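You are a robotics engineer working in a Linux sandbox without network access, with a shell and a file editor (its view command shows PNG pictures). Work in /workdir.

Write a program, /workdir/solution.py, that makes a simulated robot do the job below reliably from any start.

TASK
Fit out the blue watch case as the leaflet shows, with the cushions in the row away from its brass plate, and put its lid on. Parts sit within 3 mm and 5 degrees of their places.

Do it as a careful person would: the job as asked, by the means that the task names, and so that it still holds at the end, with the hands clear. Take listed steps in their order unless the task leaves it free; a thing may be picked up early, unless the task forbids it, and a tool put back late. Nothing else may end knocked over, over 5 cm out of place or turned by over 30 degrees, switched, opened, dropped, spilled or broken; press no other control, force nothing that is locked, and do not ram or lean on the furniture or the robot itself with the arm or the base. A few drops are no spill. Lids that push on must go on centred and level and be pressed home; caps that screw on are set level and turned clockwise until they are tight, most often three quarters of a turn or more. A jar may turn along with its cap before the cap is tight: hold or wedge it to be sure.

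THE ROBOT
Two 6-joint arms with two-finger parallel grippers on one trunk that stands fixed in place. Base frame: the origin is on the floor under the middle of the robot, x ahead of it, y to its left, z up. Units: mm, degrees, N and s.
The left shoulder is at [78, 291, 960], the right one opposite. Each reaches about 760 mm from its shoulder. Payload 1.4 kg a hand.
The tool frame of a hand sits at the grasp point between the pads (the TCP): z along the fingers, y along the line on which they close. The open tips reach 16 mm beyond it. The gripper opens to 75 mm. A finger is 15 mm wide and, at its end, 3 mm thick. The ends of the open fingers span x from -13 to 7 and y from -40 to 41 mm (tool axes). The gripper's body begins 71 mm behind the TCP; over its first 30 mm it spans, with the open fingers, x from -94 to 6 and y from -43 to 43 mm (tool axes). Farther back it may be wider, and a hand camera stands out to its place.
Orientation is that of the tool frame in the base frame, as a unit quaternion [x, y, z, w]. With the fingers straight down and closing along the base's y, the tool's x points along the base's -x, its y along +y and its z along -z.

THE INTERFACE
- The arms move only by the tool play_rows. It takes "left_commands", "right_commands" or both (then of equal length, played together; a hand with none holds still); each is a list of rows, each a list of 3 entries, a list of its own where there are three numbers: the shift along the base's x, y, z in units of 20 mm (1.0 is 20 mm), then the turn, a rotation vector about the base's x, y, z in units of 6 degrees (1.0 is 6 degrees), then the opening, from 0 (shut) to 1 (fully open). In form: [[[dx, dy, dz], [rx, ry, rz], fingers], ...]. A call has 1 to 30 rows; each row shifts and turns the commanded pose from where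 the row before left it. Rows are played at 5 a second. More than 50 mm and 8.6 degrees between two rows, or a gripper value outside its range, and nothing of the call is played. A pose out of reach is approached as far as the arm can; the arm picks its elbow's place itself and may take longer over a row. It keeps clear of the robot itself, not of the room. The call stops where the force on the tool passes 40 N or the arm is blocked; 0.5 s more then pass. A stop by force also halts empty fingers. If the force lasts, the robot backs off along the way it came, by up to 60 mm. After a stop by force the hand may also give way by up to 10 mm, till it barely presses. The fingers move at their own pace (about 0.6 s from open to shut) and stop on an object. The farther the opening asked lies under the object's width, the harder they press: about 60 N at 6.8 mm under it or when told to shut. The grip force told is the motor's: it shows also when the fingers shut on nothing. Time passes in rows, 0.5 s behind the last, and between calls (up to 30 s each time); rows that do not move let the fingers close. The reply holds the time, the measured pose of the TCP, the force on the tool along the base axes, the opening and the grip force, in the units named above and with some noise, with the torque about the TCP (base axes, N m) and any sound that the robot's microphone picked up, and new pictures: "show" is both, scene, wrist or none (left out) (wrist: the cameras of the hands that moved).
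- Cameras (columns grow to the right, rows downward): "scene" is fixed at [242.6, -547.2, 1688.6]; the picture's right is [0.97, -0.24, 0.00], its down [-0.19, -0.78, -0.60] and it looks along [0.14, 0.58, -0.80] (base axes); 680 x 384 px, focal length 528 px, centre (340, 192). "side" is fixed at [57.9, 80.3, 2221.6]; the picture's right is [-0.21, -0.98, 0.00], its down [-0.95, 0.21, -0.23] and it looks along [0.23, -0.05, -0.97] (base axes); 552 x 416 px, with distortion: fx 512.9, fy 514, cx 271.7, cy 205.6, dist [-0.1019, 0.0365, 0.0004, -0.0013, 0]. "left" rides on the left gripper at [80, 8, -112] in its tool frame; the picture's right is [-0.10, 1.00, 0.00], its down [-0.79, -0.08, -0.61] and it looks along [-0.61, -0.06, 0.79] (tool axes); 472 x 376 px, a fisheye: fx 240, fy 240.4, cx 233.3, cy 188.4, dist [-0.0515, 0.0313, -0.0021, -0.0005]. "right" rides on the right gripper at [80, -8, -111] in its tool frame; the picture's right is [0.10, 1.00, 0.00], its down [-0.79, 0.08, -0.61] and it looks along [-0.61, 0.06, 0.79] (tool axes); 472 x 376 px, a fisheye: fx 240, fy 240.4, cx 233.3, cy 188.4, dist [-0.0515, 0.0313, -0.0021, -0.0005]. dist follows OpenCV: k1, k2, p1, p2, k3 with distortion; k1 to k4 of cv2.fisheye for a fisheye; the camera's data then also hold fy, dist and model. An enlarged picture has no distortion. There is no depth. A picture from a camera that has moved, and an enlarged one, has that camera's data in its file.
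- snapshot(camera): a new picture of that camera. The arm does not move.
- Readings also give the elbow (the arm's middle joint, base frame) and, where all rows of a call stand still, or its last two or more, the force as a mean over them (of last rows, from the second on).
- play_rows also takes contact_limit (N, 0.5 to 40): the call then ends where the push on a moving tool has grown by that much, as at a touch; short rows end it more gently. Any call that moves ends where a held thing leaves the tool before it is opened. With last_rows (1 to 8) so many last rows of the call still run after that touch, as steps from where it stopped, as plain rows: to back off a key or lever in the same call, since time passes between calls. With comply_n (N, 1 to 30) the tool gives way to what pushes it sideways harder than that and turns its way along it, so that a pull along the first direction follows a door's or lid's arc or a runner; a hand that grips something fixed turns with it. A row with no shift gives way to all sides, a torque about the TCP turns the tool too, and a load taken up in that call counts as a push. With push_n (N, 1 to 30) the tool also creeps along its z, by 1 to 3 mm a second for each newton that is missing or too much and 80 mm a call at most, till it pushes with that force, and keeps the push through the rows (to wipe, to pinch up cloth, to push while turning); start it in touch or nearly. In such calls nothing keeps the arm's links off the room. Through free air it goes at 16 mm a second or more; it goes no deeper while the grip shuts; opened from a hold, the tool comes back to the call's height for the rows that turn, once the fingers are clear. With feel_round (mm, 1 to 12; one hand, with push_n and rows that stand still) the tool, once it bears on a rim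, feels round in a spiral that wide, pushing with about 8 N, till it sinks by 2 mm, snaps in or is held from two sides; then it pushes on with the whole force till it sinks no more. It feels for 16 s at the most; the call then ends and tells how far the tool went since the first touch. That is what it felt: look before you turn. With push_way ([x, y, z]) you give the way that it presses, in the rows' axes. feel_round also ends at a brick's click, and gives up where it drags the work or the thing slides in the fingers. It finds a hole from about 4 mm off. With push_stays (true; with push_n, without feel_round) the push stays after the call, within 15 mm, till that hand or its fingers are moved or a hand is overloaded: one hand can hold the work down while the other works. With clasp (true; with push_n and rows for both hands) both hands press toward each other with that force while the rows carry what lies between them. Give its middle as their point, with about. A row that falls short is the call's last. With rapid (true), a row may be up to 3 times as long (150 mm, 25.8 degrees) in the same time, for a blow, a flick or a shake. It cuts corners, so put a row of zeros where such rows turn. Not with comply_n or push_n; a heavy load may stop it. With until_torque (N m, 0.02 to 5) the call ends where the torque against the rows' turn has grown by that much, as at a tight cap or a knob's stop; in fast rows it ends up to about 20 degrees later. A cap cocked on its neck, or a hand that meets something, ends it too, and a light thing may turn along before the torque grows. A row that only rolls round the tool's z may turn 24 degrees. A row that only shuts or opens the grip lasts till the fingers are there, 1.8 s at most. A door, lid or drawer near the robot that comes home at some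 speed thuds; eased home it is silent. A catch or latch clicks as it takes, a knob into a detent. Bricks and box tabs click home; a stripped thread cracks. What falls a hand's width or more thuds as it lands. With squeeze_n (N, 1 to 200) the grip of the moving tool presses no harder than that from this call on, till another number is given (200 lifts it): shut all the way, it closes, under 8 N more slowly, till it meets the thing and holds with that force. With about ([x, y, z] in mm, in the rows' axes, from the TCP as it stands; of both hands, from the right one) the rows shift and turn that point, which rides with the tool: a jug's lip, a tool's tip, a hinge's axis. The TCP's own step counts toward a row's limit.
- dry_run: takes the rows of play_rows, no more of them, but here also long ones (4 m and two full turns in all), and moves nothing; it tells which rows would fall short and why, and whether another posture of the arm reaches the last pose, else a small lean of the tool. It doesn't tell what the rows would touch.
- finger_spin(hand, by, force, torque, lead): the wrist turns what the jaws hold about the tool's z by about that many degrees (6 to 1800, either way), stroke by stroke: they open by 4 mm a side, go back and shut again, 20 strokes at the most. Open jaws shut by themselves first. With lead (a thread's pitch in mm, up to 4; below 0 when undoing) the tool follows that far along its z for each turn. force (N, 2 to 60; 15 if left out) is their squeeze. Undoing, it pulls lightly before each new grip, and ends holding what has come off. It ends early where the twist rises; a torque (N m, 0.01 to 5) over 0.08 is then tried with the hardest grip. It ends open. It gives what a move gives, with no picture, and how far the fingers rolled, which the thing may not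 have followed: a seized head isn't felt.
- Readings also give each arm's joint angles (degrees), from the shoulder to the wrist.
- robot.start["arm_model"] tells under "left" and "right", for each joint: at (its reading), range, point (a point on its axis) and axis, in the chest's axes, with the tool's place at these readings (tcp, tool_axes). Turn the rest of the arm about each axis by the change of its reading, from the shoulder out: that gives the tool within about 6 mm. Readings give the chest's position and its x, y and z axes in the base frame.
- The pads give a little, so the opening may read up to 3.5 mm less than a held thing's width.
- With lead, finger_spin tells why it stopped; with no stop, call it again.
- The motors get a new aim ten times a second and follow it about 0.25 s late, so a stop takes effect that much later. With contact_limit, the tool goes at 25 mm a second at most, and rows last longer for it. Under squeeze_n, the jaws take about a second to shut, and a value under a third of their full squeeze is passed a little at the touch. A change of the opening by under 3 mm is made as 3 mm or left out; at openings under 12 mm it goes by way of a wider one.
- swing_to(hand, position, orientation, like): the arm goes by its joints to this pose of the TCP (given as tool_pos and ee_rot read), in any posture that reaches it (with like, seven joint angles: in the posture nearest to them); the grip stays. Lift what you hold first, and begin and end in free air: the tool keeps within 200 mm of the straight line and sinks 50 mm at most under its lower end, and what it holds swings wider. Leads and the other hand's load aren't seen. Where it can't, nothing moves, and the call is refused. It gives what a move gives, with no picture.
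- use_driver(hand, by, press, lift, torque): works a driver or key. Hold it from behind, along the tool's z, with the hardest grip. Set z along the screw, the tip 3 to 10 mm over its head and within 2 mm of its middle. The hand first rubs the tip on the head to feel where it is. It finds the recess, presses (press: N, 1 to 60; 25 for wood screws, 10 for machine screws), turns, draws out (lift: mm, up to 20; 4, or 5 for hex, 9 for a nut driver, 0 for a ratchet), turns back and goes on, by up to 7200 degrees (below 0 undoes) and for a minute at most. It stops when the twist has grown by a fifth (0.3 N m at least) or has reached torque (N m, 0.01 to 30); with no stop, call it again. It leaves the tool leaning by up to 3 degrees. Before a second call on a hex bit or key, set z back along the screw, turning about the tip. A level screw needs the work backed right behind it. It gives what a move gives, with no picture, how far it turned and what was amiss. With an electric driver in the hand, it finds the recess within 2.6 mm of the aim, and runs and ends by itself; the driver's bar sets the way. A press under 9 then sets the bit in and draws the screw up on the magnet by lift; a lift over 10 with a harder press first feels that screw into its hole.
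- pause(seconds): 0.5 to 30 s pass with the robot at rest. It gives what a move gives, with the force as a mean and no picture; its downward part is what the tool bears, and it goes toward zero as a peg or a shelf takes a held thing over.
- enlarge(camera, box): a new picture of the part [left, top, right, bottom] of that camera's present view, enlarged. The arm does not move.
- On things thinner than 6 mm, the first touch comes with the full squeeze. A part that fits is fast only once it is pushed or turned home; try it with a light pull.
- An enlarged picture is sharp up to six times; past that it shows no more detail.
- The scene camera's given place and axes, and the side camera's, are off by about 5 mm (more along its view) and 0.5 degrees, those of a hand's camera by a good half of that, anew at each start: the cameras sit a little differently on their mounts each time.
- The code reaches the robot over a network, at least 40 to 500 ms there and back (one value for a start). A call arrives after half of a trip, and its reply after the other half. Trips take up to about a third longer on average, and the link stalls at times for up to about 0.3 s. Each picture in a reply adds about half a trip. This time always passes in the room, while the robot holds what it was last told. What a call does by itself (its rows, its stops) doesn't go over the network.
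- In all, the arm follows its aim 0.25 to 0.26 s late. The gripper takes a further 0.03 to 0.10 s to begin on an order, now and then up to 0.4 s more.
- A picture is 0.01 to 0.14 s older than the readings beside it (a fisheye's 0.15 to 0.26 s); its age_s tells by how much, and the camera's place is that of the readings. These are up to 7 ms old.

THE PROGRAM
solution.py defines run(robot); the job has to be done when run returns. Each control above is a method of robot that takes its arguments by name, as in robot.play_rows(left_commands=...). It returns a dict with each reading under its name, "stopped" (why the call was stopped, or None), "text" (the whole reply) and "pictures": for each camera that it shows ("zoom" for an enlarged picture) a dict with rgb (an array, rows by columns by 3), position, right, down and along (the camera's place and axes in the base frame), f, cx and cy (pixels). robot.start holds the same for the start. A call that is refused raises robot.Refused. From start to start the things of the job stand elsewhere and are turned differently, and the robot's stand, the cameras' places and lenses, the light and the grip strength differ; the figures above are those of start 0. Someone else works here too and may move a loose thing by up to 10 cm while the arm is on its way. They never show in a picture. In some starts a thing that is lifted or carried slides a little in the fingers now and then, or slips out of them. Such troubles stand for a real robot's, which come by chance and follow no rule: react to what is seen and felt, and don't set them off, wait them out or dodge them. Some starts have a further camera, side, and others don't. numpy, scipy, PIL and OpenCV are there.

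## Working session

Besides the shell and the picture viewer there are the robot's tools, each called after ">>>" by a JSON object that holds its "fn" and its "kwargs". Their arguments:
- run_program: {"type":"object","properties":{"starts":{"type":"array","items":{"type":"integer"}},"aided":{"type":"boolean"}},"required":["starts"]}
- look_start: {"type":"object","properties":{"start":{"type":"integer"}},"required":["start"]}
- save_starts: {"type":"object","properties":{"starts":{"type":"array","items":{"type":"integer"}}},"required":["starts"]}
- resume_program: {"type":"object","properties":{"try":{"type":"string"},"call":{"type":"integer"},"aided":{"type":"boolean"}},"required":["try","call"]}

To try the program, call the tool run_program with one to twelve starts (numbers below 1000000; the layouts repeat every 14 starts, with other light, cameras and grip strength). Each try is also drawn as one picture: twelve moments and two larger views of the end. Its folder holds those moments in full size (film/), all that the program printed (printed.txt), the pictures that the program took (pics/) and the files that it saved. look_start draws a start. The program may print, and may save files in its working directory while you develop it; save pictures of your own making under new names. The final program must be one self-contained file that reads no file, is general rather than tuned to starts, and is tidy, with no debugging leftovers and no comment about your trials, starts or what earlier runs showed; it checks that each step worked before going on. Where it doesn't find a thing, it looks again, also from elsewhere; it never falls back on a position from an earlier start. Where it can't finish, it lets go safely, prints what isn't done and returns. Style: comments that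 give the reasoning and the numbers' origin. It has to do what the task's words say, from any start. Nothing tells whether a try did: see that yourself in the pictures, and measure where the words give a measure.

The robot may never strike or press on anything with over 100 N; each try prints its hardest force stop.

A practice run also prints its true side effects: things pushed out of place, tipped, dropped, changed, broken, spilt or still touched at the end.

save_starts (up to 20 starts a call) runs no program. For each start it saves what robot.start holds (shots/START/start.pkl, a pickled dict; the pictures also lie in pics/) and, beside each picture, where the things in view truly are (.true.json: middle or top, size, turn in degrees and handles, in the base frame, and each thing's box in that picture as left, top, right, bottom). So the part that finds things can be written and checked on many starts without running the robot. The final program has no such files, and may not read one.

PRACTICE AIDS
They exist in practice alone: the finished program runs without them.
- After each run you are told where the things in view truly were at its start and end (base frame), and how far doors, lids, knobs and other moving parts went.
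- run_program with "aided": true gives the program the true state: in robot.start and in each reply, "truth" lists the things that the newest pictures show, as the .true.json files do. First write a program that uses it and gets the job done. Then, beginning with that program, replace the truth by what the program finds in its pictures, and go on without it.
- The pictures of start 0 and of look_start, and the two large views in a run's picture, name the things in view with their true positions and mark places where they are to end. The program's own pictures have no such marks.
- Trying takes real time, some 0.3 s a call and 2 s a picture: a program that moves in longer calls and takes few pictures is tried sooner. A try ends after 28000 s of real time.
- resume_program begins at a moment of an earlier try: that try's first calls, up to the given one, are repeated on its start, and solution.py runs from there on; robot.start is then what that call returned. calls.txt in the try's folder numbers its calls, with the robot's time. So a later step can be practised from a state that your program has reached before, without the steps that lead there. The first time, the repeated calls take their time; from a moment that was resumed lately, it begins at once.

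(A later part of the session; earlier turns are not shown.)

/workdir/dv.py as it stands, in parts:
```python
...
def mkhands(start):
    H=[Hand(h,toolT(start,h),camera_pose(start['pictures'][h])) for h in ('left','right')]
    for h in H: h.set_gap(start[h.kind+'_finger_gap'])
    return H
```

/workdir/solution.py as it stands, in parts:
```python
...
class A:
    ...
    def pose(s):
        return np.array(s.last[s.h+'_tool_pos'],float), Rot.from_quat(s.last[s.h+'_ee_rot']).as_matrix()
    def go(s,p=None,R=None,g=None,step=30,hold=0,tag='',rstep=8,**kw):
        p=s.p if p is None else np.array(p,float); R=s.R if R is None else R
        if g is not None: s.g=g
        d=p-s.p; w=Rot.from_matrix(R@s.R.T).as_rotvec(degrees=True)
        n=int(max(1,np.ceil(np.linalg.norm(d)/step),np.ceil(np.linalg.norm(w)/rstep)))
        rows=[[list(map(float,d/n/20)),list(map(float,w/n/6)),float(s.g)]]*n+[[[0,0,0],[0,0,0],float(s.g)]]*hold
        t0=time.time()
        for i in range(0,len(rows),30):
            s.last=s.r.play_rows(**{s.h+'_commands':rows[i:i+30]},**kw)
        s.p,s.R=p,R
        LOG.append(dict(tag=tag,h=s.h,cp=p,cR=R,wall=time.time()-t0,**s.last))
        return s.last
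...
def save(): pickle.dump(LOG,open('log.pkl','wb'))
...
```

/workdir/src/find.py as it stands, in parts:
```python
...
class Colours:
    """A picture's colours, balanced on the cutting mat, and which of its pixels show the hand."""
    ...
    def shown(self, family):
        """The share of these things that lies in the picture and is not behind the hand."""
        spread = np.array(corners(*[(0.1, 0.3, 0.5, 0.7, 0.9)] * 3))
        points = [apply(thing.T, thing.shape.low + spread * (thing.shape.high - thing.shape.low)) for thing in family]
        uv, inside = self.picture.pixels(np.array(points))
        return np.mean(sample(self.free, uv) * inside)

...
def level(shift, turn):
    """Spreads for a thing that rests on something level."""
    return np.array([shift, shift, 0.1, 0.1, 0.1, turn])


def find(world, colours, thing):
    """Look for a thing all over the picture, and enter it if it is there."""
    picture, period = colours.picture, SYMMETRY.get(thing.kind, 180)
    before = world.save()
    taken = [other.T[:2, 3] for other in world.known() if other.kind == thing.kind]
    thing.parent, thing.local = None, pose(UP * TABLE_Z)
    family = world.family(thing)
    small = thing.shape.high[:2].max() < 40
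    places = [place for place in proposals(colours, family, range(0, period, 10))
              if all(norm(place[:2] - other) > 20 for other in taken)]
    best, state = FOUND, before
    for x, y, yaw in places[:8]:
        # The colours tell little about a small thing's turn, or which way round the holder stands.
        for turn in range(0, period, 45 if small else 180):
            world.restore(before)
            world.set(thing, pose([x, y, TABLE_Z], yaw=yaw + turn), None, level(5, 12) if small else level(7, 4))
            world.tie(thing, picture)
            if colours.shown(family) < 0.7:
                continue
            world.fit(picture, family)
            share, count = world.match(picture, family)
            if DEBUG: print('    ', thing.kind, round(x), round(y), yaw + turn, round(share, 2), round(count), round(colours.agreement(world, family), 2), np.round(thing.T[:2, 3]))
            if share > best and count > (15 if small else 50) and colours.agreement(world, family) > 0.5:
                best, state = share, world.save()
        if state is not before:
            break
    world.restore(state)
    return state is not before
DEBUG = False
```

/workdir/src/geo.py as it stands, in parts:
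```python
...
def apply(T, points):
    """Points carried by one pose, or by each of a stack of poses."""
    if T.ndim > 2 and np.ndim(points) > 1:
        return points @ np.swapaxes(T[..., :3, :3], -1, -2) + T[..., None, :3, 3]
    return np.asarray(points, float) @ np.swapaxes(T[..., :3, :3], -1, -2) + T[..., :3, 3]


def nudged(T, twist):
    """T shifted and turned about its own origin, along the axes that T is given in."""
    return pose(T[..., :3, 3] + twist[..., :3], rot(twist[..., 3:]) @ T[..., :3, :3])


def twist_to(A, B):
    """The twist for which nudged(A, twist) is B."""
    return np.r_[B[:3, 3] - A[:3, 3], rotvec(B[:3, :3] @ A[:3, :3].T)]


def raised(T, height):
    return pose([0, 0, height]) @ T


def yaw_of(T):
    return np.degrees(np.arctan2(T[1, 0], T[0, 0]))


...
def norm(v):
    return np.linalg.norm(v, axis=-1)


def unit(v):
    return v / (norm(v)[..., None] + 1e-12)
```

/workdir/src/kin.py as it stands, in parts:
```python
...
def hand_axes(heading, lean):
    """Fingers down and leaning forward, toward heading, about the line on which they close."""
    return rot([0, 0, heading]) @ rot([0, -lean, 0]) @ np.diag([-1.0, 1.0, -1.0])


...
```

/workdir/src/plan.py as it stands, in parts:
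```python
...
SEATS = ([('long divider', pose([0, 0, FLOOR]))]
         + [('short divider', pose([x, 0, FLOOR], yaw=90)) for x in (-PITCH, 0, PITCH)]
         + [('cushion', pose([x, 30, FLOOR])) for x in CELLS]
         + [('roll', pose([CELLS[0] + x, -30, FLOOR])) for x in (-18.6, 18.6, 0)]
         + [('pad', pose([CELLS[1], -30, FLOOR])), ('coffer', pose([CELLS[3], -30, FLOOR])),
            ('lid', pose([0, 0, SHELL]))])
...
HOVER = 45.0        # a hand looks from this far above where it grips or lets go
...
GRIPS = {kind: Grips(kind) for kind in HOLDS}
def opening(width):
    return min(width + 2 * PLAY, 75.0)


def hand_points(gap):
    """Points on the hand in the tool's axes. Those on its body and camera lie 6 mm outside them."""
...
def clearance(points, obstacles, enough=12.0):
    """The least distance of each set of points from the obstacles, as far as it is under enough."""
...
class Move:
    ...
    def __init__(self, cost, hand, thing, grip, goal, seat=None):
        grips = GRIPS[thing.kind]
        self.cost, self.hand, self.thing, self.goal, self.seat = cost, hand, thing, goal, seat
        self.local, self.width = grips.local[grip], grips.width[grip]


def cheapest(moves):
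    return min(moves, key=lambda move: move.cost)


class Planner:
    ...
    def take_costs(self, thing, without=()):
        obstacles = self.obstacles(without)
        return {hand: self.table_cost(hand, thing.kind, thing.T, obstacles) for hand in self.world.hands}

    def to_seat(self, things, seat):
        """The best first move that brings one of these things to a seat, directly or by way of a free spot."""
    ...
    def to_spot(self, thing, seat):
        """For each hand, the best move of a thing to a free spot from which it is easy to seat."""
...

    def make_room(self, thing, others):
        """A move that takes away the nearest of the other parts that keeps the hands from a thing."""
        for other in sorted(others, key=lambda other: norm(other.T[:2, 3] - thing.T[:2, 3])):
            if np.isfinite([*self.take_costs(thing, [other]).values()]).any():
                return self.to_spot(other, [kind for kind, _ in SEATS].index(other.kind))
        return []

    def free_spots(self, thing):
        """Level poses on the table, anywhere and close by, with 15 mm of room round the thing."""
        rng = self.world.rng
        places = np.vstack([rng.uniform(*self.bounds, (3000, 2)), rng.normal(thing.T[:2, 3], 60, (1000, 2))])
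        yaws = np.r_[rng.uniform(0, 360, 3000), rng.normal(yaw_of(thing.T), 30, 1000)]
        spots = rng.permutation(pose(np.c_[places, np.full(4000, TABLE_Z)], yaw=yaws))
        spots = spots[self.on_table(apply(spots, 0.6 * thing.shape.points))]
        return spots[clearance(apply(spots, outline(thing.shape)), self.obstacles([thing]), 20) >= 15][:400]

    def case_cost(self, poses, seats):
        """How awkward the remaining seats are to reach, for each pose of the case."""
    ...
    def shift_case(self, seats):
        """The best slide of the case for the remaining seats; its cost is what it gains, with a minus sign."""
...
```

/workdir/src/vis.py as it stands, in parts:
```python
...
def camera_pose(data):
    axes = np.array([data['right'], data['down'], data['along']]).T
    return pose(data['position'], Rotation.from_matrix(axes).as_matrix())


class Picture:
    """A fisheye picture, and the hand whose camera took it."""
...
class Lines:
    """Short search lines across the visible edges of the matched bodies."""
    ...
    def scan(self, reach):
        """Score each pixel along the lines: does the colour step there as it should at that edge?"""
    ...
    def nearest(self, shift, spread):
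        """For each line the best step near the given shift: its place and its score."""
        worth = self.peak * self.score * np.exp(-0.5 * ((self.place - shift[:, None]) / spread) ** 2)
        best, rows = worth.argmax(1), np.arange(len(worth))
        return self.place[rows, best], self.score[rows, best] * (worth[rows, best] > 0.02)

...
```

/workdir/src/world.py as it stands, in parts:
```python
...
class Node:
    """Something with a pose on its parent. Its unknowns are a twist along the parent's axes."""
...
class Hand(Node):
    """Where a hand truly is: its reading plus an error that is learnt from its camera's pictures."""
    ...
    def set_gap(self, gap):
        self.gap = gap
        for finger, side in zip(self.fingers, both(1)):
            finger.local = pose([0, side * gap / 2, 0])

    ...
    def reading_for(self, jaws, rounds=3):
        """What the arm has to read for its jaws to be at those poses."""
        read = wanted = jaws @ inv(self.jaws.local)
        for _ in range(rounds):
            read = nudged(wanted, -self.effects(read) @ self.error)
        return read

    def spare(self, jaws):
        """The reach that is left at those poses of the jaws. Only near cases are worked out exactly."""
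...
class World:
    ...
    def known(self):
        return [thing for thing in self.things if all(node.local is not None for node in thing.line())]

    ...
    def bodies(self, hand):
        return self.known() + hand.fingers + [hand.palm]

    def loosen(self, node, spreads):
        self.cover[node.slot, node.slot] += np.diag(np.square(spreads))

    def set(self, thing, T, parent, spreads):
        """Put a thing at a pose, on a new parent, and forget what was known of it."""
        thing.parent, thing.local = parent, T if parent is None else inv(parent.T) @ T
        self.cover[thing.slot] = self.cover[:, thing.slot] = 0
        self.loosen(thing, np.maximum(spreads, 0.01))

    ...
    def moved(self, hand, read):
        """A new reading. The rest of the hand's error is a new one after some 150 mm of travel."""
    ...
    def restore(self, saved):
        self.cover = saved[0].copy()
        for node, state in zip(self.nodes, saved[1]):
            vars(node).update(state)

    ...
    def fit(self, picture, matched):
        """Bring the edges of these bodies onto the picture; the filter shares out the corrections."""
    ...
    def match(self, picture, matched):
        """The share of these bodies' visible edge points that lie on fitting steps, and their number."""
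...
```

```bash
cd /workdir; python3 - <<'E'
p=open('src/plan.py').read()
old=p[p.index("    def make_room"):p.index("    def free_spots")]
new='''    def make_room(self, thing, others):
        """Moves that take away the one of the other parts that is most in the way of the best grip on a thing."""
        grips = GRIPS[thing.kind]
        cost = np.min([*self.take_costs(thing, others).values()], 0) + grips.cost
        if not others or not np.isfinite(cost).any():
            return []
        points = apply(thing.T @ grips.local[cost.argmin()], hand_points(opening(grips.width[cost.argmin()])))
        other = min(others, key=lambda other: clearance(points, [(other.shape, other.T)]))
        return self.to_spot(other, [kind for kind, _ in SEATS].index(other.kind))

'''
p=p.replace(old,new)
open('src/plan.py','w').write(p)
E
python3 t14.py "range(14)"
```

```text
0 14 CASE l10 [-32.  14.  -0.] -2 lo-l10:0/0 sh-l10:0/0 sh-l10:0/0 sh-l20:1/0 cu-l10:0/0 cu-l35:1/0 (r20:3) cu-l20:0/0 (r48:5) cu-l20:0/0 (r10:3) ro-l10:1/7 (r10:3) ro-l10:1/5 (r10:5) ro-l10:2/16 pa-l20:1/7 co-l10:2/15 li-l10:0/0
1 17 CASE l10 [-57.  10.   3.] -12 lo-l10:0/0 sh-l10:0/0 sh-l10:0/0 sh-l20:1/0 (r10:3) cu-l10:0/0 (r10:2) cu-l20:0/0 (r20:2) cu-l20:0/0 room (r28:3) cu-r54:4/4 ro-l35:2/10 (r10:3) ro-l10:1/5 (r42:6) ro-l10:2/16 pa-l10:1/6 co-l10:2/15 li-l10:0/0
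2 13 lo-l28:1/0 sh-l20:1/0 sh-l28:1/0 sh-l28:1/0 cu-l35:1/0 (r10:3) cu-l28:1/0 cu-r54:4/2 (r54:7) cu-l35:1/0 (r10:3) ro-l10:1/7 (r20:3) ro-l10:1/5 (r35:6) ro-l10:2/16 pa-l10:1/6 co-r28:3/17 li-l35:2/0
3 15 CASE l10 [-52.   4.   5.] -14 lo-l10:0/0 sh-l10:1/0 sh-l20:1/0 sh-l20:1/0 cu-l28:1/0 (r10:2) cu-l20:0/0 (r54:6) cu-l20:0/0 room (r20:4) room (r28:4) (r54:7) cu-l20:0/0 ro-l10:1/7 ro-l10:1/5 ro-l35:5/19 pa-l10:1/6 co-l10:2/15 li-l10:0/0
4 9 lo-l10:0/0 sh-l20:1/0 sh-l20:1/0 sh-l20:1/0 cu-l20:0/0 cu-l42:2/0 (r28:3) cu-l20:0/0 (r54:9) cu-l20:0/0 ro-l10:1/7 ro-l35:2/7 (r35:5) ro-l10:2/16 pa-l10:1/6 co-l20:2/16 li-l10:0/0
5 10 CASE l20 [-4. 48. 10.] -21 lo-l35:3/0 sh-l28:1/0 sh-l28:1/0 sh-l28:2/0 cu-l35:1/0 (r28:3) cu-l28:1/0 (r35:6) cu-l35:1/0 (r48:8) cu-l42:2/2 (r10:4) ro-l10:1/7 (r20:3) ro-l20:1/6 (r35:6) ro-l28:3/18 pa-l20:1/7 co-r48:5/19 li-l48:4/0
6 12 CASE l10 [-21.  19.  -5.] -2 lo-l10:0/0 sh-l20:1/0 sh-l20:1/0 sh-l20:1/0 (r20:2) cu-l20:0/0 (r28:3) cu-l20:0/0 (r35:4) cu-l20:0/0 cu-r42:3/2 ro-l10:1/7 ro-l28:1/7 (r10:4) ro-l10:2/16 pa-l42:3/10 co-l28:3/17 li-l20:0/0
7 11 CASE l28 [-37.   7.   3.] -12 lo-l35:2/0 sh-l28:1/0 sh-l28:1/0 sh-r28:1/0 (r10:4) cu-l28:1/0 cu-r42:4/0 cu-r54:4/2 (r35:4) cu-r35:1/0 ro-l28:2/9 ro-r42:3/8 (r20:5) ro-l20:2/17 pa-r35:2/9 co-r20:2/16 li-l42:2/0
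8 14 CASE l28 [-52.  16.  -8.] -13 lo-l35:2/0 sh-l28:1/0 sh-l20:1/0 sh-l28:1/0 (r10:3) cu-l28:1/0 (r20:3) cu-l28:1/0 cu-r48:3/1 cu-r35:2/0 ro-l20:1/8 (r10:3) ro-l20:1/6 (r54:10) ro-l10:2/16 (r10:3) pa-l20:1/7 co-r28:3/17 li-l48:3/0
9 14 CASE l20 [-58.   3.  -6.] -11 lo-r28:1/0 sh-l20:1/0 sh-l28:1/0 sh-r28:1/0 (r28:4) cu-l20:0/0 cu-r48:3/1 cu-r35:1/0 cu-r35:1/0 (r10:3) ro-l10:1/7 (r20:4) ro-l10:1/5 (r48:6) ro-l10:2/16 pa-l0:1/5 co-r10:2/15 li-l42:3/0
10 14 CASE l10 [-39.  16.  -3.] -12 lo-l20:0/0 sh-l20:1/0 sh-l20:1/0 sh-l28:1/0 (r10:2) cu-l20:0/0 (r28:3) cu-l20:0/0 (r28:3) cu-l28:1/0 cu-r42:2/2 ro-l10:1/7 ro-l20:1/6 (r10:4) ro-l10:2/16 pa-l10:1/6 co-r28:3/17 li-l35:1/0
11 13 CASE r28 [-52.  16.  -8.] -58 lo-r35:2/0 CASE r20 [-28. -18.  -6.] -7 CASE r28 [-10.  -9.   1.] -4 sh-l35:3/0 sh-l42:2/0 sh-l28:1/0 (r10:7) cu-l54:4/4 (r10:5) cu-l48:3/1 (r28:4) cu-l42:2/0 (r42:4) cu-r28:1/0 ro-l42:3/10 ro-l42:3/8 ro-l42:4/19 pa-l35:2/9 co-r0:2/14 (l60:11) li-r35:1/0
12 13 CASE r28 [-57.  10.   3.] -80 lo-l35:1/0 sh-l28:1/0 sh-l28:1/0 sh-r28:1/0 (r10:3) cu-l35:1/0 (r28:4) cu-l35:1/0 cu-r48:4/1 (r42:5) cu-r35:2/0 ro-l20:1/8 (r10:3) ro-l10:1/5 (r10:4) ro-l10:2/16 pa-l28:2/8 co-r28:3/17 li-l42:2/0
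13 11 CASE l20 [-20.   4.  19.] -68 lo-l28:1/0 sh-l20:1/0 sh-l28:1/0 sh-r35:2/0 (r10:3) cu-l20:0/0 (r10:4) cu-l28:1/0 (r28:5) cu-l42:2/0 cu-r42:2/2 ro-l10:1/7 ro-l10:1/5 ro-l35:4/19 pa-r42:3/10 co-r28:3/17 li-l35:2/0
```

```bash
cd /workdir; cat > src/arm.py <<'E'
from plan import *
# ------------------------------------------------------------------------------------------------
# Moving one arm. Goals are true poses of the jaws; the rows are differences of readings.
# ------------------------------------------------------------------------------------------------

FAST, SLOW, CREEP = 35.0, 8.0, 2.5      # mm a row; a degree counts like 5 mm
SAFE_Z = TABLE_Z + 75                   # 20 mm above the highest thing, the lid's strap


class Trouble(Exception):
    """A step didn't go as planned. The job then takes stock and plans anew."""


def reading(reply, side):
    return pose(reply[side + '_tool_pos'], Rotation.from_quat(reply[side + '_ee_rot']).as_matrix())


def spaced(poses, pace):
    """Poses for the rows along a path. They start and end gently, or the soft arm would swing."""
    twists = np.array([twist_to(a, b) for a, b in zip(poses, poses[1:])])
    efforts = np.maximum(norm(twists[:, :3]), 5 * norm(twists[:, 3:])) / pace + 1e-9
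    ends = np.cumsum(efforts)
    rows = np.arange(1.0, np.ceil(ends[-1] + min(2, ends[-1])) + 1)
    speeds = np.minimum(np.minimum(rows, rows[::-1]), 3)
    marks = np.cumsum(speeds) / speeds.sum() * ends[-1]
    which = np.minimum(np.searchsorted(ends, marks), len(ends) - 1)
    return nudged(poses[which], twists[which] * (1 - (ends[which] - marks) / efforts[which])[:, None])


class Arm:
    def __init__(self, robot, world, hand):
        self.robot, self.world, self.hand, self.side = robot, world, hand, hand.kind
        self.opening = hand.gap
        self.aim = hand.read        # what the arm would read if nothing held it back

    @property
    def load(self):
        return next((thing for thing in self.world.known() if thing.parent is self.hand.jaws), None)

    def take_in(self, reply):
        self.world.moved(self.hand, reading(reply, self.side))
        self.hand.set_gap(reply[self.side + '_finger_gap'])

    def play(self, steps, **options):
        rows = [[(step[:3] / 20).tolist(), (step[3:] / 6).tolist(), self.opening / 75] for step in steps]
        for first in range(0, len(rows), 30):
            reply = self.robot.play_rows(**{self.side + '_commands': rows[first:first + 30]}, **options)
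            self.take_in(reply)
            if reply['stopped']:
                self.aim = self.hand.read
                raise Trouble(reply['stopped'])

    def follow(self, jaws, pace, free=True):
        """Go through these poses. In free air the rows start from the reading, which mends the last move's error."""
        aims = np.concatenate([[self.hand.read if free else self.aim], self.hand.reading_for(np.array(jaws))])
        aims = np.concatenate([aims[:1], spaced(aims, pace)])
        self.aim = aims[-1]
        self.play([twist_to(a, b) for a, b in zip(aims, aims[1:])] + [np.zeros(6)])

    def go(self, jaws, pace=SLOW, free=True):
        self.follow([jaws], pace, free)

    def rise(self, height, pace=SLOW):
        self.go(raised(self.hand.jaws.T, height), pace)

    def set_fingers(self, opening, squeeze=None):
        self.opening = min(opening, 75.0)
        self.play(np.zeros((2, 6)), **({'squeeze_n': squeeze} if squeeze else {}))

    def settle(self):
        """Wait till the arm has stopped swinging; a picture is older than the readings beside it."""
        for _ in range(8):
            before = self.hand.read
            self.take_in(self.robot.pause(seconds=0.5))
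            if norm(twist_to(before, self.hand.read)[:3]) < 0.35:
                break

    def picture(self):
        self.settle()
        data = self.robot.snapshot(camera=self.side)['pictures'][self.side]
        self.world.moved(self.hand, camera_pose(data) @ inv(self.hand.mount))
        return Picture(data, self.hand)

    def travel(self, goal, leaflet):
        """Up, across and down. The wrist's three joints each turn evenly, so none passes its end."""
        hand, pivot = self.hand, PIVOT[self.side]
        ends, share = np.array([hand.jaws.T, goal]), np.linspace(0, 1, 21)[:, None]
        wrists = apply(ends, WRIST)
        wrist = wrists[0] + share * (wrists[1] - wrists[0])
        out = unit((wrist - pivot) * [1, 1, 0])
        down = np.array([hand_axes(np.degrees(np.arctan2(y, x)), 0) for x, y, _ in out])
        angles = Rotation.from_matrix(np.swapaxes(down[[0, -1]], 1, 2) @ ends[:, :3, :3]).as_euler('YXZ')
        axes = down @ Rotation.from_euler('YXZ', angles[0] + share * (angles[1] - angles[0])).as_matrix()
        path = pose(wrist - axes @ WRIST, axes)
        points = hand_points(self.opening)
        if self.load:
            points = np.vstack([points, apply(self.load.local, self.load.shape.points)])
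        path[:, 2, 3] += np.maximum(SAFE_Z - apply(path, points)[..., 2].min(1), 0)
        for _ in range(20):     # draw the path in where it is out of reach or near the leaflet
            tight = (hand.spare(path) < 8) | (clearance(apply(path, points), [leaflet] if leaflet else []) < 10)
            path[:, :3, 3] -= 6 * out * np.minimum(np.convolve(tight, [0.5, 1, 0.5], 'same'), 1)[:, None]
        self.follow([*path, goal], FAST)
E
cat > src/job.py <<'E'
from arm import *
# ------------------------------------------------------------------------------------------------
# The job
# ------------------------------------------------------------------------------------------------

PARK = {side: pose([270, sign * 450, 980], hand_axes(sign * 30, 0)) for side, sign in (('left', 1), ('right', -1))}
# Where the hands look from: x, y, z, heading, lean. The first four show the whole table.
VIEWS = [('left', 340, 260, 970, 0, 0), ('right', 340, -160, 970, 0, 0),
         ('left', 470, 260, 990, 0, 12), ('right', 470, -160, 990, 0, 12),
         ('left', 400, 420, 970, 20, 5), ('right', 400, -300, 970, -15, 5),
         ('left', 400, 110, 950, -25, 5), ('right', 400, -20, 950, 30, 5),
         ('left', 560, 330, 960, 0, 25), ('right', 560, -230, 960, 0, 25),
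         ('left', 290, 200, 940, -20, -10), ('right', 290, -200, 940, 20, -10)]
SQUEEZE = {'cushion': 15, 'roll': 20, 'pad': 25, 'coffer': 25, 'case': 30}      # N; the others take the full grip


class Job:
    def __init__(self, robot):
        hands = []
        for side in PIVOT:
            hands.append(Hand(side, reading(robot.start, side), camera_pose(robot.start['pictures'][side])))
            hands[-1].set_gap(robot.start[side + '_finger_gap'])
        self.case, self.holder = Node('case'), Node('holder')
        self.parts = [Node(kind) for kind, _ in SEATS]
        # Big things are looked for first, as they hide the small ones and tell most about the hand's error.
        self.world = World(hands, [self.case, self.holder] + sorted(self.parts, key=lambda part: part.kind != 'lid'))
        for divider, y in zip(self.parts, HOLDER_SLOTS):
            divider.parent, divider.local = self.holder, pose([0, y, HOLDER_FOOT])
            self.world.loosen(divider, [1, 0.3, 0.2, 1, 0.1, 0.2])
        self.arms = {hand: Arm(robot, self.world, hand) for hand in hands}
        self.planner = None
        self.seated = {}

    # -------------------------------------------------------------------------------------- seeing

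    def missing(self):
        return [thing for thing in self.world.things if thing.local is None]

    def look(self, arm):
        """Take a picture and fit the world to it. What plainly isn't where it was is looked for anew."""
        world, hand = self.world, arm.hand
        picture = arm.picture()
        for thing in world.known():
            if thing.parent is None:
                world.loosen(thing, level(0.3, 0.15))
        if arm.load:    # it may slide in the fingers, but hardly across them
            world.loosen(arm.load, [1.0, 0.1, 1.0, 0.3, 1.5, 0.3])
        world.fit(picture, world.known() + hand.fingers)
        self.picture, self.colours = picture, Colours(picture)
        for thing in world.known():
            if thing.parent is None and self.colours.shown(world.family(thing)) > 0.9 and not self.confirm(thing, level(5, 8)):
                dbg('lost', thing.kind, thing.T[:3, 3])
                thing.local = None
        given_up = set()
        for thing in self.missing():
            if thing.kind not in given_up and not find(world, self.colours, thing):
                given_up.add(thing.kind)
        dbg_look(self, arm)

    def confirm(self, thing, spreads):
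        """Does the last picture show the thing where it is thought to be, or else within these spreads?"""
        world, family = self.world, self.world.family(thing)
        share, count = world.match(self.picture, family)
        if share > 0.5:
            return True
        before = world.save()
        world.loosen(thing, spreads)
        world.fit(self.picture, family)
        dbg('confirm', thing.kind, share, count, world.match(self.picture, family))
        if world.match(self.picture, family)[0] > 0.6:
            return True
        world.restore(before)
        return False

    def survey(self):
        for side, x, y, z, heading, lean in VIEWS:
            if not self.missing():
                break
            arm = next(arm for arm in self.arms.values() if arm.side == side)
            self.travel(arm, pose([x, y, z], hand_axes(heading, lean)), 75)
            self.look(arm)
        if self.missing():
            raise Trouble('not found: ' + ', '.join(thing.kind for thing in self.missing()))

    def face_case(self):
        if self.case.T[0, 1] < 0:
            self.world.set(self.case, self.case.T @ pose(yaw=180), None, level(3, 1))

    # -------------------------------------------------------------------------------------- moving

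    def travel(self, arm, jaws, opening=None):
        """One arm works at a time; the other waits at its own side."""
        leaflet = self.planner and self.planner.leaflet
        for other in self.arms.values():
            if other is not arm and norm(twist_to(other.hand.read, PARK[other.side])[:3]) > 40:
                other.travel(PARK[other.side], leaflet)
        arm.opening = opening or arm.opening
        arm.travel(jaws, leaflet)

    def take(self, arm, move):
        thing, world, hand = move.thing, self.world, arm.hand
        planned = thing.T
        self.travel(arm, raised(thing.T @ move.local, HOVER), opening(move.width))
        self.look(arm)
        if thing not in world.known() or norm(twist_to(planned, thing.T) * [1, 1, 1, 1, 1, 1]) > 20:
            raise Trouble(f'the {thing.kind} has been moved')
        arm.go(raised(thing.T @ move.local, 16), 2 * SLOW)
        arm.go(thing.T @ move.local)
        dbg('grip error', twist_to(thing.T @ move.local, hand.jaws.T))
        arm.set_fingers(0, SQUEEZE.get(thing.kind, 200))
        world.loosen(thing, level(2, 12 if move.rough else 3))
        self.look(arm)
        dbg('gap', hand.gap, move.width, 'in hand', twist_to(inv(move.local), inv(hand.jaws.T) @ thing.T))
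        if thing not in world.known() or not move.width / 4 < hand.gap < move.width + 4:
            raise Trouble(f'the grip on the {thing.kind} missed')
        world.set(thing, thing.T, hand.jaws, [0.7, 0.4, 0.7, 1, 1, 1])

    def let_go(self, arm, width):
        arm.set_fingers(max(width + 6, 16))

    def put_down(self, arm, move):
        thing = move.thing

        def resting():
            """The jaws go where they were planned to; the thing keeps any turn that it took in them."""
            T = move.goal @ move.local @ thing.local
            return pose([T[0, 3], T[1, 3], TABLE_Z], yaw=yaw_of(T)) @ inv(thing.local)

        if thing is self.case:
            arm.go(resting())
        else:
            self.travel(arm, raised(resting(), 25))
            self.look(arm)
            arm.go(raised(resting(), 8))
            arm.go(raised(resting(), -1), CREEP)
        T = thing.T
        dbg('put down at', twist_to(move.goal, T))
        self.let_go(arm, move.width)
        self.world.set(thing, pose([T[0, 3], T[1, 3], TABLE_Z], yaw=yaw_of(T)), None, level(2, 2))
        arm.rise(HOVER, 2 * SLOW)
        self.look(arm)

    def seat(self, arm, move):
        thing, case, world = move.thing, self.case, self.world

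        def jaws(*offset):
            return case.T @ nudged(move.goal, np.array(offset, float)) @ inv(thing.local)

        def offset():
            return twist_to(move.goal, inv(case.T) @ thing.T)

        entry = RIM - move.goal[2, 3]
        self.travel(arm, jaws(0, 0, entry + 25, 0, 0, 0))
        self.look(arm)
        dbg('hover', offset())
        for height in (12, 4):
            arm.go(jaws(0, 0, entry + height, 0, 0, 0))
            dbg('  blind', offset())
            self.look(arm)
            dbg('  seen', offset())
        drop = self.planner.drop(thing, move.goal, inv(thing.local)[None], np.array([move.width]))[0]
        arm.go(jaws(0, 0, entry - 4, 0, 0, 0), CREEP)
        dbg('  in 4', offset())
        arm.go(jaws(0, 0, drop - 1, 0, 0, 0), CREEP, free=False)
        dbg('  down', drop, offset())
        world.loosen(case, level(1, 0.5))
        self.look(arm)
        dbg('  seen', offset())
        self.let_go(arm, move.width)
        world.set(thing, case.T @ move.goal, case, [1, 1, 2, 1, 1, 1])
        arm.rise(HOVER, 2 * SLOW)
        self.look(arm)
        dbg('  seated', offset(), world.match(self.picture, [thing]))
        self.seated[move.seat] = thing

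    # ------------------------------------------------------------------------------------ deciding

    def next_move(self, seats):
        planner, kind = self.planner, SEATS[seats[0]][0]
        loose = [part for part in self.parts if part not in self.seated.values()]
        if not self.seated or planner.case_cost(self.case.T[None], seats[:1])[0] > 4:
            move = planner.shift_case(seats)
            if move.cost < -5:
                return move
        things = [part for part in loose if part.kind == kind]
        move = planner.to_seat(things, seats[0])
        if np.isinf(move.cost):
            small = [part for part in loose if part.shape.high[0] < 40 and part is not things[0]]
            move = cheapest([move] + planner.make_room(things[0], small))
        return move

    def run(self):
        if not self.planner:
            self.survey()
            self.face_case()
            self.planner = Planner(self.world, self.case)
        while len(self.seated) < len(SEATS):
            dbg_checkpoint(self)
            self.survey()
            move = self.next_move([seat for seat in range(len(SEATS)) if seat not in self.seated])
            dbg_move(move)
            arm = self.arms[move.hand]
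            self.take(arm, move)
            if move.seat is None:
                self.put_down(arm, move)
            else:
                self.seat(arm, move)


def run(robot):
    Job(robot).run()
E
python3 - <<'E'
p=open('/workdir/src/plan.py').read()
p=p.replace("        self.local, self.width = grips.local[grip], grips.width[grip]\n","        self.local, self.width, self.rough = grips.local[grip], grips.width[grip], not grips.seating[grip]\n")
open('/workdir/src/plan.py','w').write(p)
p=open('/workdir/src/find.py').read()
import re
p=re.sub(r"            if DEBUG: print.*\n","",p).replace("DEBUG = False\n","").replace("family) > 0.5:","family) > 0.35:")
open('/workdir/src/find.py','w').write(p)
E
cat > devwrap.py <<'E'


# ---- development only
import pickle, time, os, sys, traceback, glob
np.set_printoptions(precision=1, suppress=True, linewidth=200)
_LOG = open('dbg.txt', 'a', buffering=1)
class _Robot:
    def __init__(s, robot, n=0):
        s.r, s.n, s.start, s.Refused, s.t = robot, n, robot.start, robot.Refused, robot.start.get('t', 0); s.calls = []; s.last = robot.start
    def __getattr__(s, name):
        if name.startswith('__'): raise AttributeError(name)
        def call(**kw):
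            s.n += 1
            r = getattr(s.r, name)(**kw)
            s.t = r.get('t', s.t)
            if name != 'snapshot': s.last = r
            s.calls.append((s.n, name, kw, {k: v for k, v in r.items() if k != 'pictures'}))
            if r.get('stopped'): dbg('STOPPED', r['stopped'])
            for line in r.get('text', '').split('\n'):
                if 'sound' in line.lower() or 'heard' in line.lower(): dbg('SOUND', line)
            return r
        return call
    def __reduce__(s): return (_get_robot, ())
def _get_robot(): return _R
def dbg(*a):
    print(f'{_R.n:4d} {_R.t:6.1f}', *[round(float(x), 2) if isinstance(x, (float, np.floating)) else tuple(round(float(y), 2) for y in x) if isinstance(x, tuple) else x for x in a], file=_LOG)
def dbg_force(arm):
    return np.array(_R.last.get(arm.side + '_mean force', _R.last[arm.side + '_ft_force']))
def dbg_move(m):
    dbg('=== MOVE', m.thing.kind, m.hand.kind, 'lean', round(np.degrees(np.arccos(-m.local[2, 2]))), 'seat', m.seat, 'cost', m.cost, 'from', m.thing.T[:3, 3], 'to', m.goal[:3, 3], 'wall', round(time.time() - _T0))
def dbg_look(job, arm):
    W, pic = job.world, job.picture
    im = cv2.resize(pic.rgb[..., ::-1].astype(np.uint8), None, fx=2, fy=2, interpolation=cv2.INTER_CUBIC)
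    B = W.bodies(pic.hand); L = Lines(pic, B, B[:-1])
    if len(L.uv):
        L.scan(3); pl, w = L.nearest(np.zeros(len(L.uv)), 1.5)
        for uv, p, ww in zip(L.uv, pl, w):
            c = (0, 255, 0) if ww > 0.25 and abs(p) < 0.6 else (0, 255, 255) if ww > 0.25 and abs(p) < 1.2 else (0, 0, 255)
            cv2.circle(im, tuple(np.rint(((uv + .5) * 2 - .5) * 16).astype(int)), 14, c, -1, cv2.LINE_AA, 4)
    cv2.imwrite(f'o{_R.n:04d}.jpg', im, [1, 88])
def dbg_checkpoint(job, tag=''):
    keep = job.__dict__.pop('picture', None), job.__dict__.pop('colours', None)
    shapes = [(n, n.shape) for n in job.world.nodes + [f for h in job.world.hands for f in h.fingers + [h.palm]]]
    for n, _ in shapes: n.shape = None
    with open(f'ck{_R.n:04d}.pkl', 'wb') as f: _Pickler(f).dump(job)
    for n, s in shapes: n.shape = s
    job.picture, job.colours = keep
    pickle.dump(_R.calls, open('calls.pkl', 'wb'))
    dbg('checkpoint', tag)
    if STOP_AFTER is not None and len(job.seated) >= STOP_AFTER: raise SystemExit
class _Pickler(pickle.Pickler):
    def persistent_id(s, o):
        if isinstance(o, type) and globals().get(o.__name__) is o and o.__module__ == Job.__module__: return o.__name__
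        if isinstance(o, _Robot): return '_R'
class _Unpickler(pickle.Unpickler):
    def persistent_load(s, name): return globals()[name]
def run(robot):
    global _R, _T0
    _R, _T0 = _Robot(robot), time.time()
    try:
        if RESUME:
            _R.n = int(RESUME[-8:-4]); job = _Unpickler(open(RESUME, 'rb')).load()
            for n in job.world.nodes + [f for h in job.world.hands for f in h.fingers + [h.palm]]: n.shape = SHAPES.get(n.kind)
        else:
            job = Job(_R)
        job.run()
    except SystemExit:
        pass
    except BaseException:
        dbg(traceback.format_exc()); print(traceback.format_exc()[-600:])
    dbg('END wall', round(time.time() - _T0))
    pickle.dump(_R.calls, open('calls.pkl', 'wb'))
E
cat > build.py <<'E'
"""build.py final | build.py dev [stop=N] [resume=path]"""
import sys, re
mods = ['geo', 'shapes', 'kin', 'vis', 'world', 'find', 'plan', 'arm', 'job']
parts = [re.sub(r'^from \w+ import \*\n', '', open(f'/workdir/src/{m}.py').read(), flags=re.M).strip('\n') for m in mods]
text = '\n\n\n'.join(parts) + '\n'
opt = dict(a.split('=') for a in sys.argv[2:])
if sys.argv[1] == 'final':
    text = re.sub(r'^ *dbg\w*\(.*\n', '', text, flags=re.M)
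else:
    text += f"\nSTOP_AFTER = {opt.get('stop')}\nRESUME = {('/workdir/' + opt['resume']) if 'resume' in opt else None!r}\n" + open('/workdir/devwrap.py').read()
compile(text, 'solution.py', 'exec')
open('/workdir/solution.py', 'w').write(text)
print(len(text.split('\n')), 'lines')
E
python3 build.py dev stop=4; cat runs/009_start101/calls.txt
```

```text
1450 lines
1 3.0 s play_rows
2 4.0 s pause
3 5.1 s pause
4 6.1 s pause
5 6.2 s snapshot
6 6.3 s snapshot
7 8.5 s play_rows
8 9.5 s pause
9 10.6 s pause
10 11.7 s pause
11 11.7 s snapshot
12 11.8 s snapshot
```

>>> {"fn": "run_program", "kwargs": {"starts": [4,0,5,9]}}

```text
start 4: the program ran to its end; ended at 53 s after 26 calls; force stops 0; side effects: case long is still touched; picture: runs/010_start4/film.png
truly, at the start (base frame, mm): watch case middle [521.0, 208.0, 758.0], turned -101.0 degrees; long divider middle [367.0, 223.0, 762.0], turned -96.0 degrees; short divider middle [335.0, 226.0, 762.0], turned -96.0 degrees; short divider middle [303.0, 230.0, 762.0], turned -96.0 degrees; short divider middle [272.0, 233.0, 762.0], turned -96.0 degrees; watch cushion middle [472.0, -166.0, 761.0], turned 14.0 degrees; watch cushion middle [308.0, -23.0, 761.0], turned 1.0 degrees; watch cushion middle [580.0, -147.0, 761.0], turned -15.0 degrees; watch cushion middle [702.0, -46.0, 761.0], turned 158.0 degrees; ring roll middle [295.0, 68.0, 760.0], turned -151.0 degrees; ring roll middle [565.0, 13.0, 760.0], turned 92.0 degrees; ring roll middle [578.0, -59.0, 760.0], turned -11.0 degrees; cufflink pad middle [431.0, 17.0, 760.0], turned -13.0 degrees; stud coffer middle [432.0, -73.0, 761.0], turned -74.0 degrees; case lid middle [450.0, 498.0, 767.0], turned 151.0 degrees;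 divider holder middle [319.0, 228.0, 749.0], turned -96.0 degrees
truly, at the end (base frame, mm): watch case middle [521.0, 208.0, 758.0], turned -101.0 degrees; long divider middle [371.0, 223.0, 762.0], turned -97.0 degrees; short divider middle [337.0, 226.0, 762.0], turned -97.0 degrees; short divider middle [305.0, 230.0, 762.0], turned -97.0 degrees; short divider middle [274.0, 234.0, 762.0], turned -97.0 degrees; watch cushion middle [472.0, -166.0, 761.0], turned 14.0 degrees; watch cushion middle [308.0, -23.0, 761.0], turned 1.0 degrees; watch cushion middle [580.0, -147.0, 761.0], turned -15.0 degrees; watch cushion middle [702.0, -46.0, 761.0], turned 158.0 degrees; ring roll middle [295.0, 68.0, 760.0], turned -151.0 degrees; ring roll middle [565.0, 13.0, 760.0], turned 92.0 degrees; ring roll middle [578.0, -59.0, 760.0], turned -11.0 degrees; cufflink pad middle [431.0, 17.0, 760.0], turned -13.0 degrees; stud coffer middle [432.0, -73.0, 761.0], turned -74.0 degrees; case lid middle [450.0, 498.0, 767.0], turned 151.0 degrees; divider holder middle [322.0, 228.0, 749.0], turned -97.0 degrees
Traceback (most recent call last):
  File "solution.py", line 1443, in run
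    job.run()
    ~~~~~~~^^
  File "solution.py", line 1366, in run
    self.take(arm, move)
    ~~~~~~~~~^^^^^^^^^^^
  File "solution.py", line 1278, in take
    raise Trouble(f'the grip on the {thing.kind} missed')
<run_path>.Trouble: the grip on the long divider missed

start 0: the program ran to its end; ended at 206 s after 125 calls; force stops 0; side effects: case short2 is still touched; picture: runs/010_start0/film.png
truly, at the start (base frame, mm): watch case middle [537.0, 152.0, 758.0], turned -92.0 degrees; long divider middle [389.0, 127.0, 762.0], turned -108.0 degrees; short divider middle [359.0, 137.0, 762.0], turned -108.0 degrees; short divider middle [328.0, 147.0, 762.0], turned -108.0 degrees; short divider middle [298.0, 158.0, 762.0], turned -108.0 degrees; watch cushion middle [699.0, -119.0, 761.0], turned 28.0 degrees; watch cushion middle [298.0, 22.0, 761.0], turned 45.0 degrees; watch cushion middle [530.0, -23.0, 761.0], turned -89.0 degrees; watch cushion middle [568.0, -117.0, 761.0], turned -81.0 degrees; ring roll middle [479.0, -125.0, 760.0], turned -59.0 degrees; ring roll middle [365.0, -213.0, 760.0], turned 131.0 degrees; ring roll middle [532.0, -224.0, 760.0], turned 67.0 degrees; cufflink pad middle [379.0, -123.0, 760.0], turned -129.0 degrees; stud coffer middle [292.0, -139.0, 761.0], turned -87.0 degrees; case lid middle [423.0, 452.0, 767.0], turned -151.0 degrees; divider holder middle [344.0, 142.0, 749.0], turned -108.0 degrees
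truly, at the end (base frame, mm): watch case middle [537.0, 152.0, 758.0], turned -92.0 degrees; long divider middle [529.0, 147.0, 763.0], turned -93.0 degrees; short divider middle [548.0, 213.0, 775.0], turned -2.0 degrees; short divider middle [546.0, 153.0, 780.0], turned -2.0 degrees; short divider middle [536.0, 91.0, 802.0], turned -2.0 degrees; watch cushion middle [699.0, -119.0, 761.0], turned 28.0 degrees; watch cushion middle [298.0, 22.0, 761.0], turned 45.0 degrees; watch cushion middle [530.0, -23.0, 761.0], turned -89.0 degrees; watch cushion middle [568.0, -117.0, 761.0], turned -81.0 degrees; ring roll middle [479.0, -125.0, 760.0], turned -59.0 degrees; ring roll middle [365.0, -213.0, 760.0], turned 131.0 degrees; ring roll middle [532.0, -224.0, 760.0], turned 67.0 degrees; cufflink pad middle [379.0, -123.0, 760.0], turned -129.0 degrees; stud coffer middle [292.0, -139.0, 761.0], turned -87.0 degrees; case lid middle [423.0, 452.0, 767.0], turned -151.0 degrees; watch case leaflet middle [750.0, 162.0, 873.0], turned -84.0 degrees
    ~~~~~~~~~~~~~^^^
    _assert_stacked_square(a)
    ~~~~~~~~~~~~~~~~~~~~~~^^^
    raise LinAlgError('%d-dimensional array given. Array must be '
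            'at least two-dimensional' % a.ndim)
numpy.linalg.LinAlgError: 0-dimensional array given. Array must be at least two-dimensional

start 5: the program ran to its end; ended at 213 s after 130 calls; force stops 0; side effects: none; picture: runs/010_start5/film.png
truly, at the start (base frame, mm): watch case middle [593.0, 111.0, 758.0], turned -90.0 degrees; long divider middle [483.0, 108.0, 762.0], turned -96.0 degrees; short divider middle [451.0, 112.0, 762.0], turned -96.0 degrees; short divider middle [419.0, 115.0, 762.0], turned -96.0 degrees; short divider middle [387.0, 118.0, 762.0], turned -96.0 degrees; watch cushion middle [546.0, -63.0, 761.0], turned -9.0 degrees; watch cushion middle [463.0, -127.0, 761.0], turned -143.0 degrees; watch cushion middle [675.0, -96.0, 761.0], turned 152.0 degrees; watch cushion middle [673.0, -191.0, 761.0], turned 176.0 degrees; ring roll middle [410.0, -247.0, 760.0], turned -41.0 degrees; ring roll middle [535.0, -138.0, 760.0], turned -13.0 degrees; ring roll middle [651.0, -269.0, 760.0], turned -65.0 degrees; cufflink pad middle [413.0, -40.0, 760.0], turned -153.0 degrees; stud coffer middle [491.0, -230.0, 761.0], turned 148.0 degrees; case lid middle [541.0, 408.0, 767.0], turned 29.0 degrees; divider holder middle [435.0, 113.0, 749.0], turned -96.0 degrees
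truly, at the end (base frame, mm): watch case middle [591.0, 162.0, 758.0], turned -81.0 degrees; long divider middle [591.0, 162.0, 760.0], turned -81.0 degrees; short divider middle [582.0, 221.0, 760.0], turned 9.0 degrees; short divider middle [591.0, 162.0, 760.0], turned 9.0 degrees; short divider middle [600.0, 102.0, 760.0], turned 9.0 degrees; watch cushion middle [546.0, -63.0, 761.0], turned -9.0 degrees; watch cushion middle [463.0, -127.0, 761.0], turned -143.0 degrees; watch cushion middle [675.0, -96.0, 761.0], turned 152.0 degrees; watch cushion middle [673.0, -191.0, 761.0], turned 176.0 degrees; ring roll middle [410.0, -247.0, 760.0], turned -41.0 degrees; ring roll middle [535.0, -138.0, 760.0], turned -13.0 degrees; ring roll middle [651.0, -269.0, 760.0], turned -65.0 degrees; cufflink pad middle [413.0, -40.0, 760.0], turned -153.0 degrees; stud coffer middle [491.0, -230.0, 761.0], turned 148.0 degrees; case lid middle [541.0, 408.0, 767.0], turned 29.0 degrees; divider holder middle [422.0, 115.0, 749.0], turned -97.0 degrees

start 9: the program ran to its end; ended at 219 s after 132 calls; force stops 0; side effects: none; picture: runs/010_start9/film.png
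truly, at the start (base frame, mm): watch case middle [569.0, 21.0, 758.0], turned -94.0 degrees; long divider middle [423.0, 56.0, 762.0], turned -103.0 degrees; short divider middle [392.0, 63.0, 762.0], turned -103.0 degrees; short divider middle [361.0, 71.0, 762.0], turned -103.0 degrees; short divider middle [329.0, 78.0, 762.0], turned -103.0 degrees; watch cushion middle [479.0, -155.0, 761.0], turned -82.0 degrees; watch cushion middle [370.0, -341.0, 761.0], turned 172.0 degrees; watch cushion middle [621.0, -164.0, 761.0], turned 144.0 degrees; watch cushion middle [568.0, -253.0, 761.0], turned -85.0 degrees; ring roll middle [375.0, -182.0, 760.0], turned -78.0 degrees; ring roll middle [564.0, -346.0, 760.0], turned -30.0 degrees; ring roll middle [664.0, -342.0, 760.0], turned 129.0 degrees; cufflink pad middle [336.0, -96.0, 760.0], turned 18.0 degrees; stud coffer middle [370.0, -247.0, 761.0], turned -14.0 degrees; case lid middle [485.0, 311.0, 767.0], turned 21.0 degrees; divider holder middle [376.0, 67.0, 749.0], turned -103.0 degrees
truly, at the end (base frame, mm): watch case middle [513.0, 19.0, 758.0], turned -97.0 degrees; long divider middle [514.0, 19.0, 760.0], turned -97.0 degrees; short divider middle [527.0, 77.0, 775.0], turned -6.0 degrees; short divider middle [521.0, 18.0, 775.0], turned -6.0 degrees; short divider middle [507.0, -41.0, 760.0], turned 174.0 degrees; watch cushion middle [479.0, -155.0, 761.0], turned -82.0 degrees; watch cushion middle [370.0, -341.0, 761.0], turned 172.0 degrees; watch cushion middle [621.0, -164.0, 761.0], turned 144.0 degrees; watch cushion middle [568.0, -253.0, 761.0], turned -85.0 degrees; ring roll middle [375.0, -182.0, 760.0], turned -78.0 degrees; ring roll middle [564.0, -346.0, 760.0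], turned -30.0 degrees; ring roll middle [664.0, -342.0, 760.0], turned 129.0 degrees; cufflink pad middle [336.0, -96.0, 760.0], turned 18.0 degrees; stud coffer middle [370.0, -247.0, 761.0], turned -14.0 degrees; case lid middle [485.0, 311.0, 767.0], turned 21.0 degrees; divider holder middle [365.0, 70.0, 749.0], turned -104.0 degrees
```

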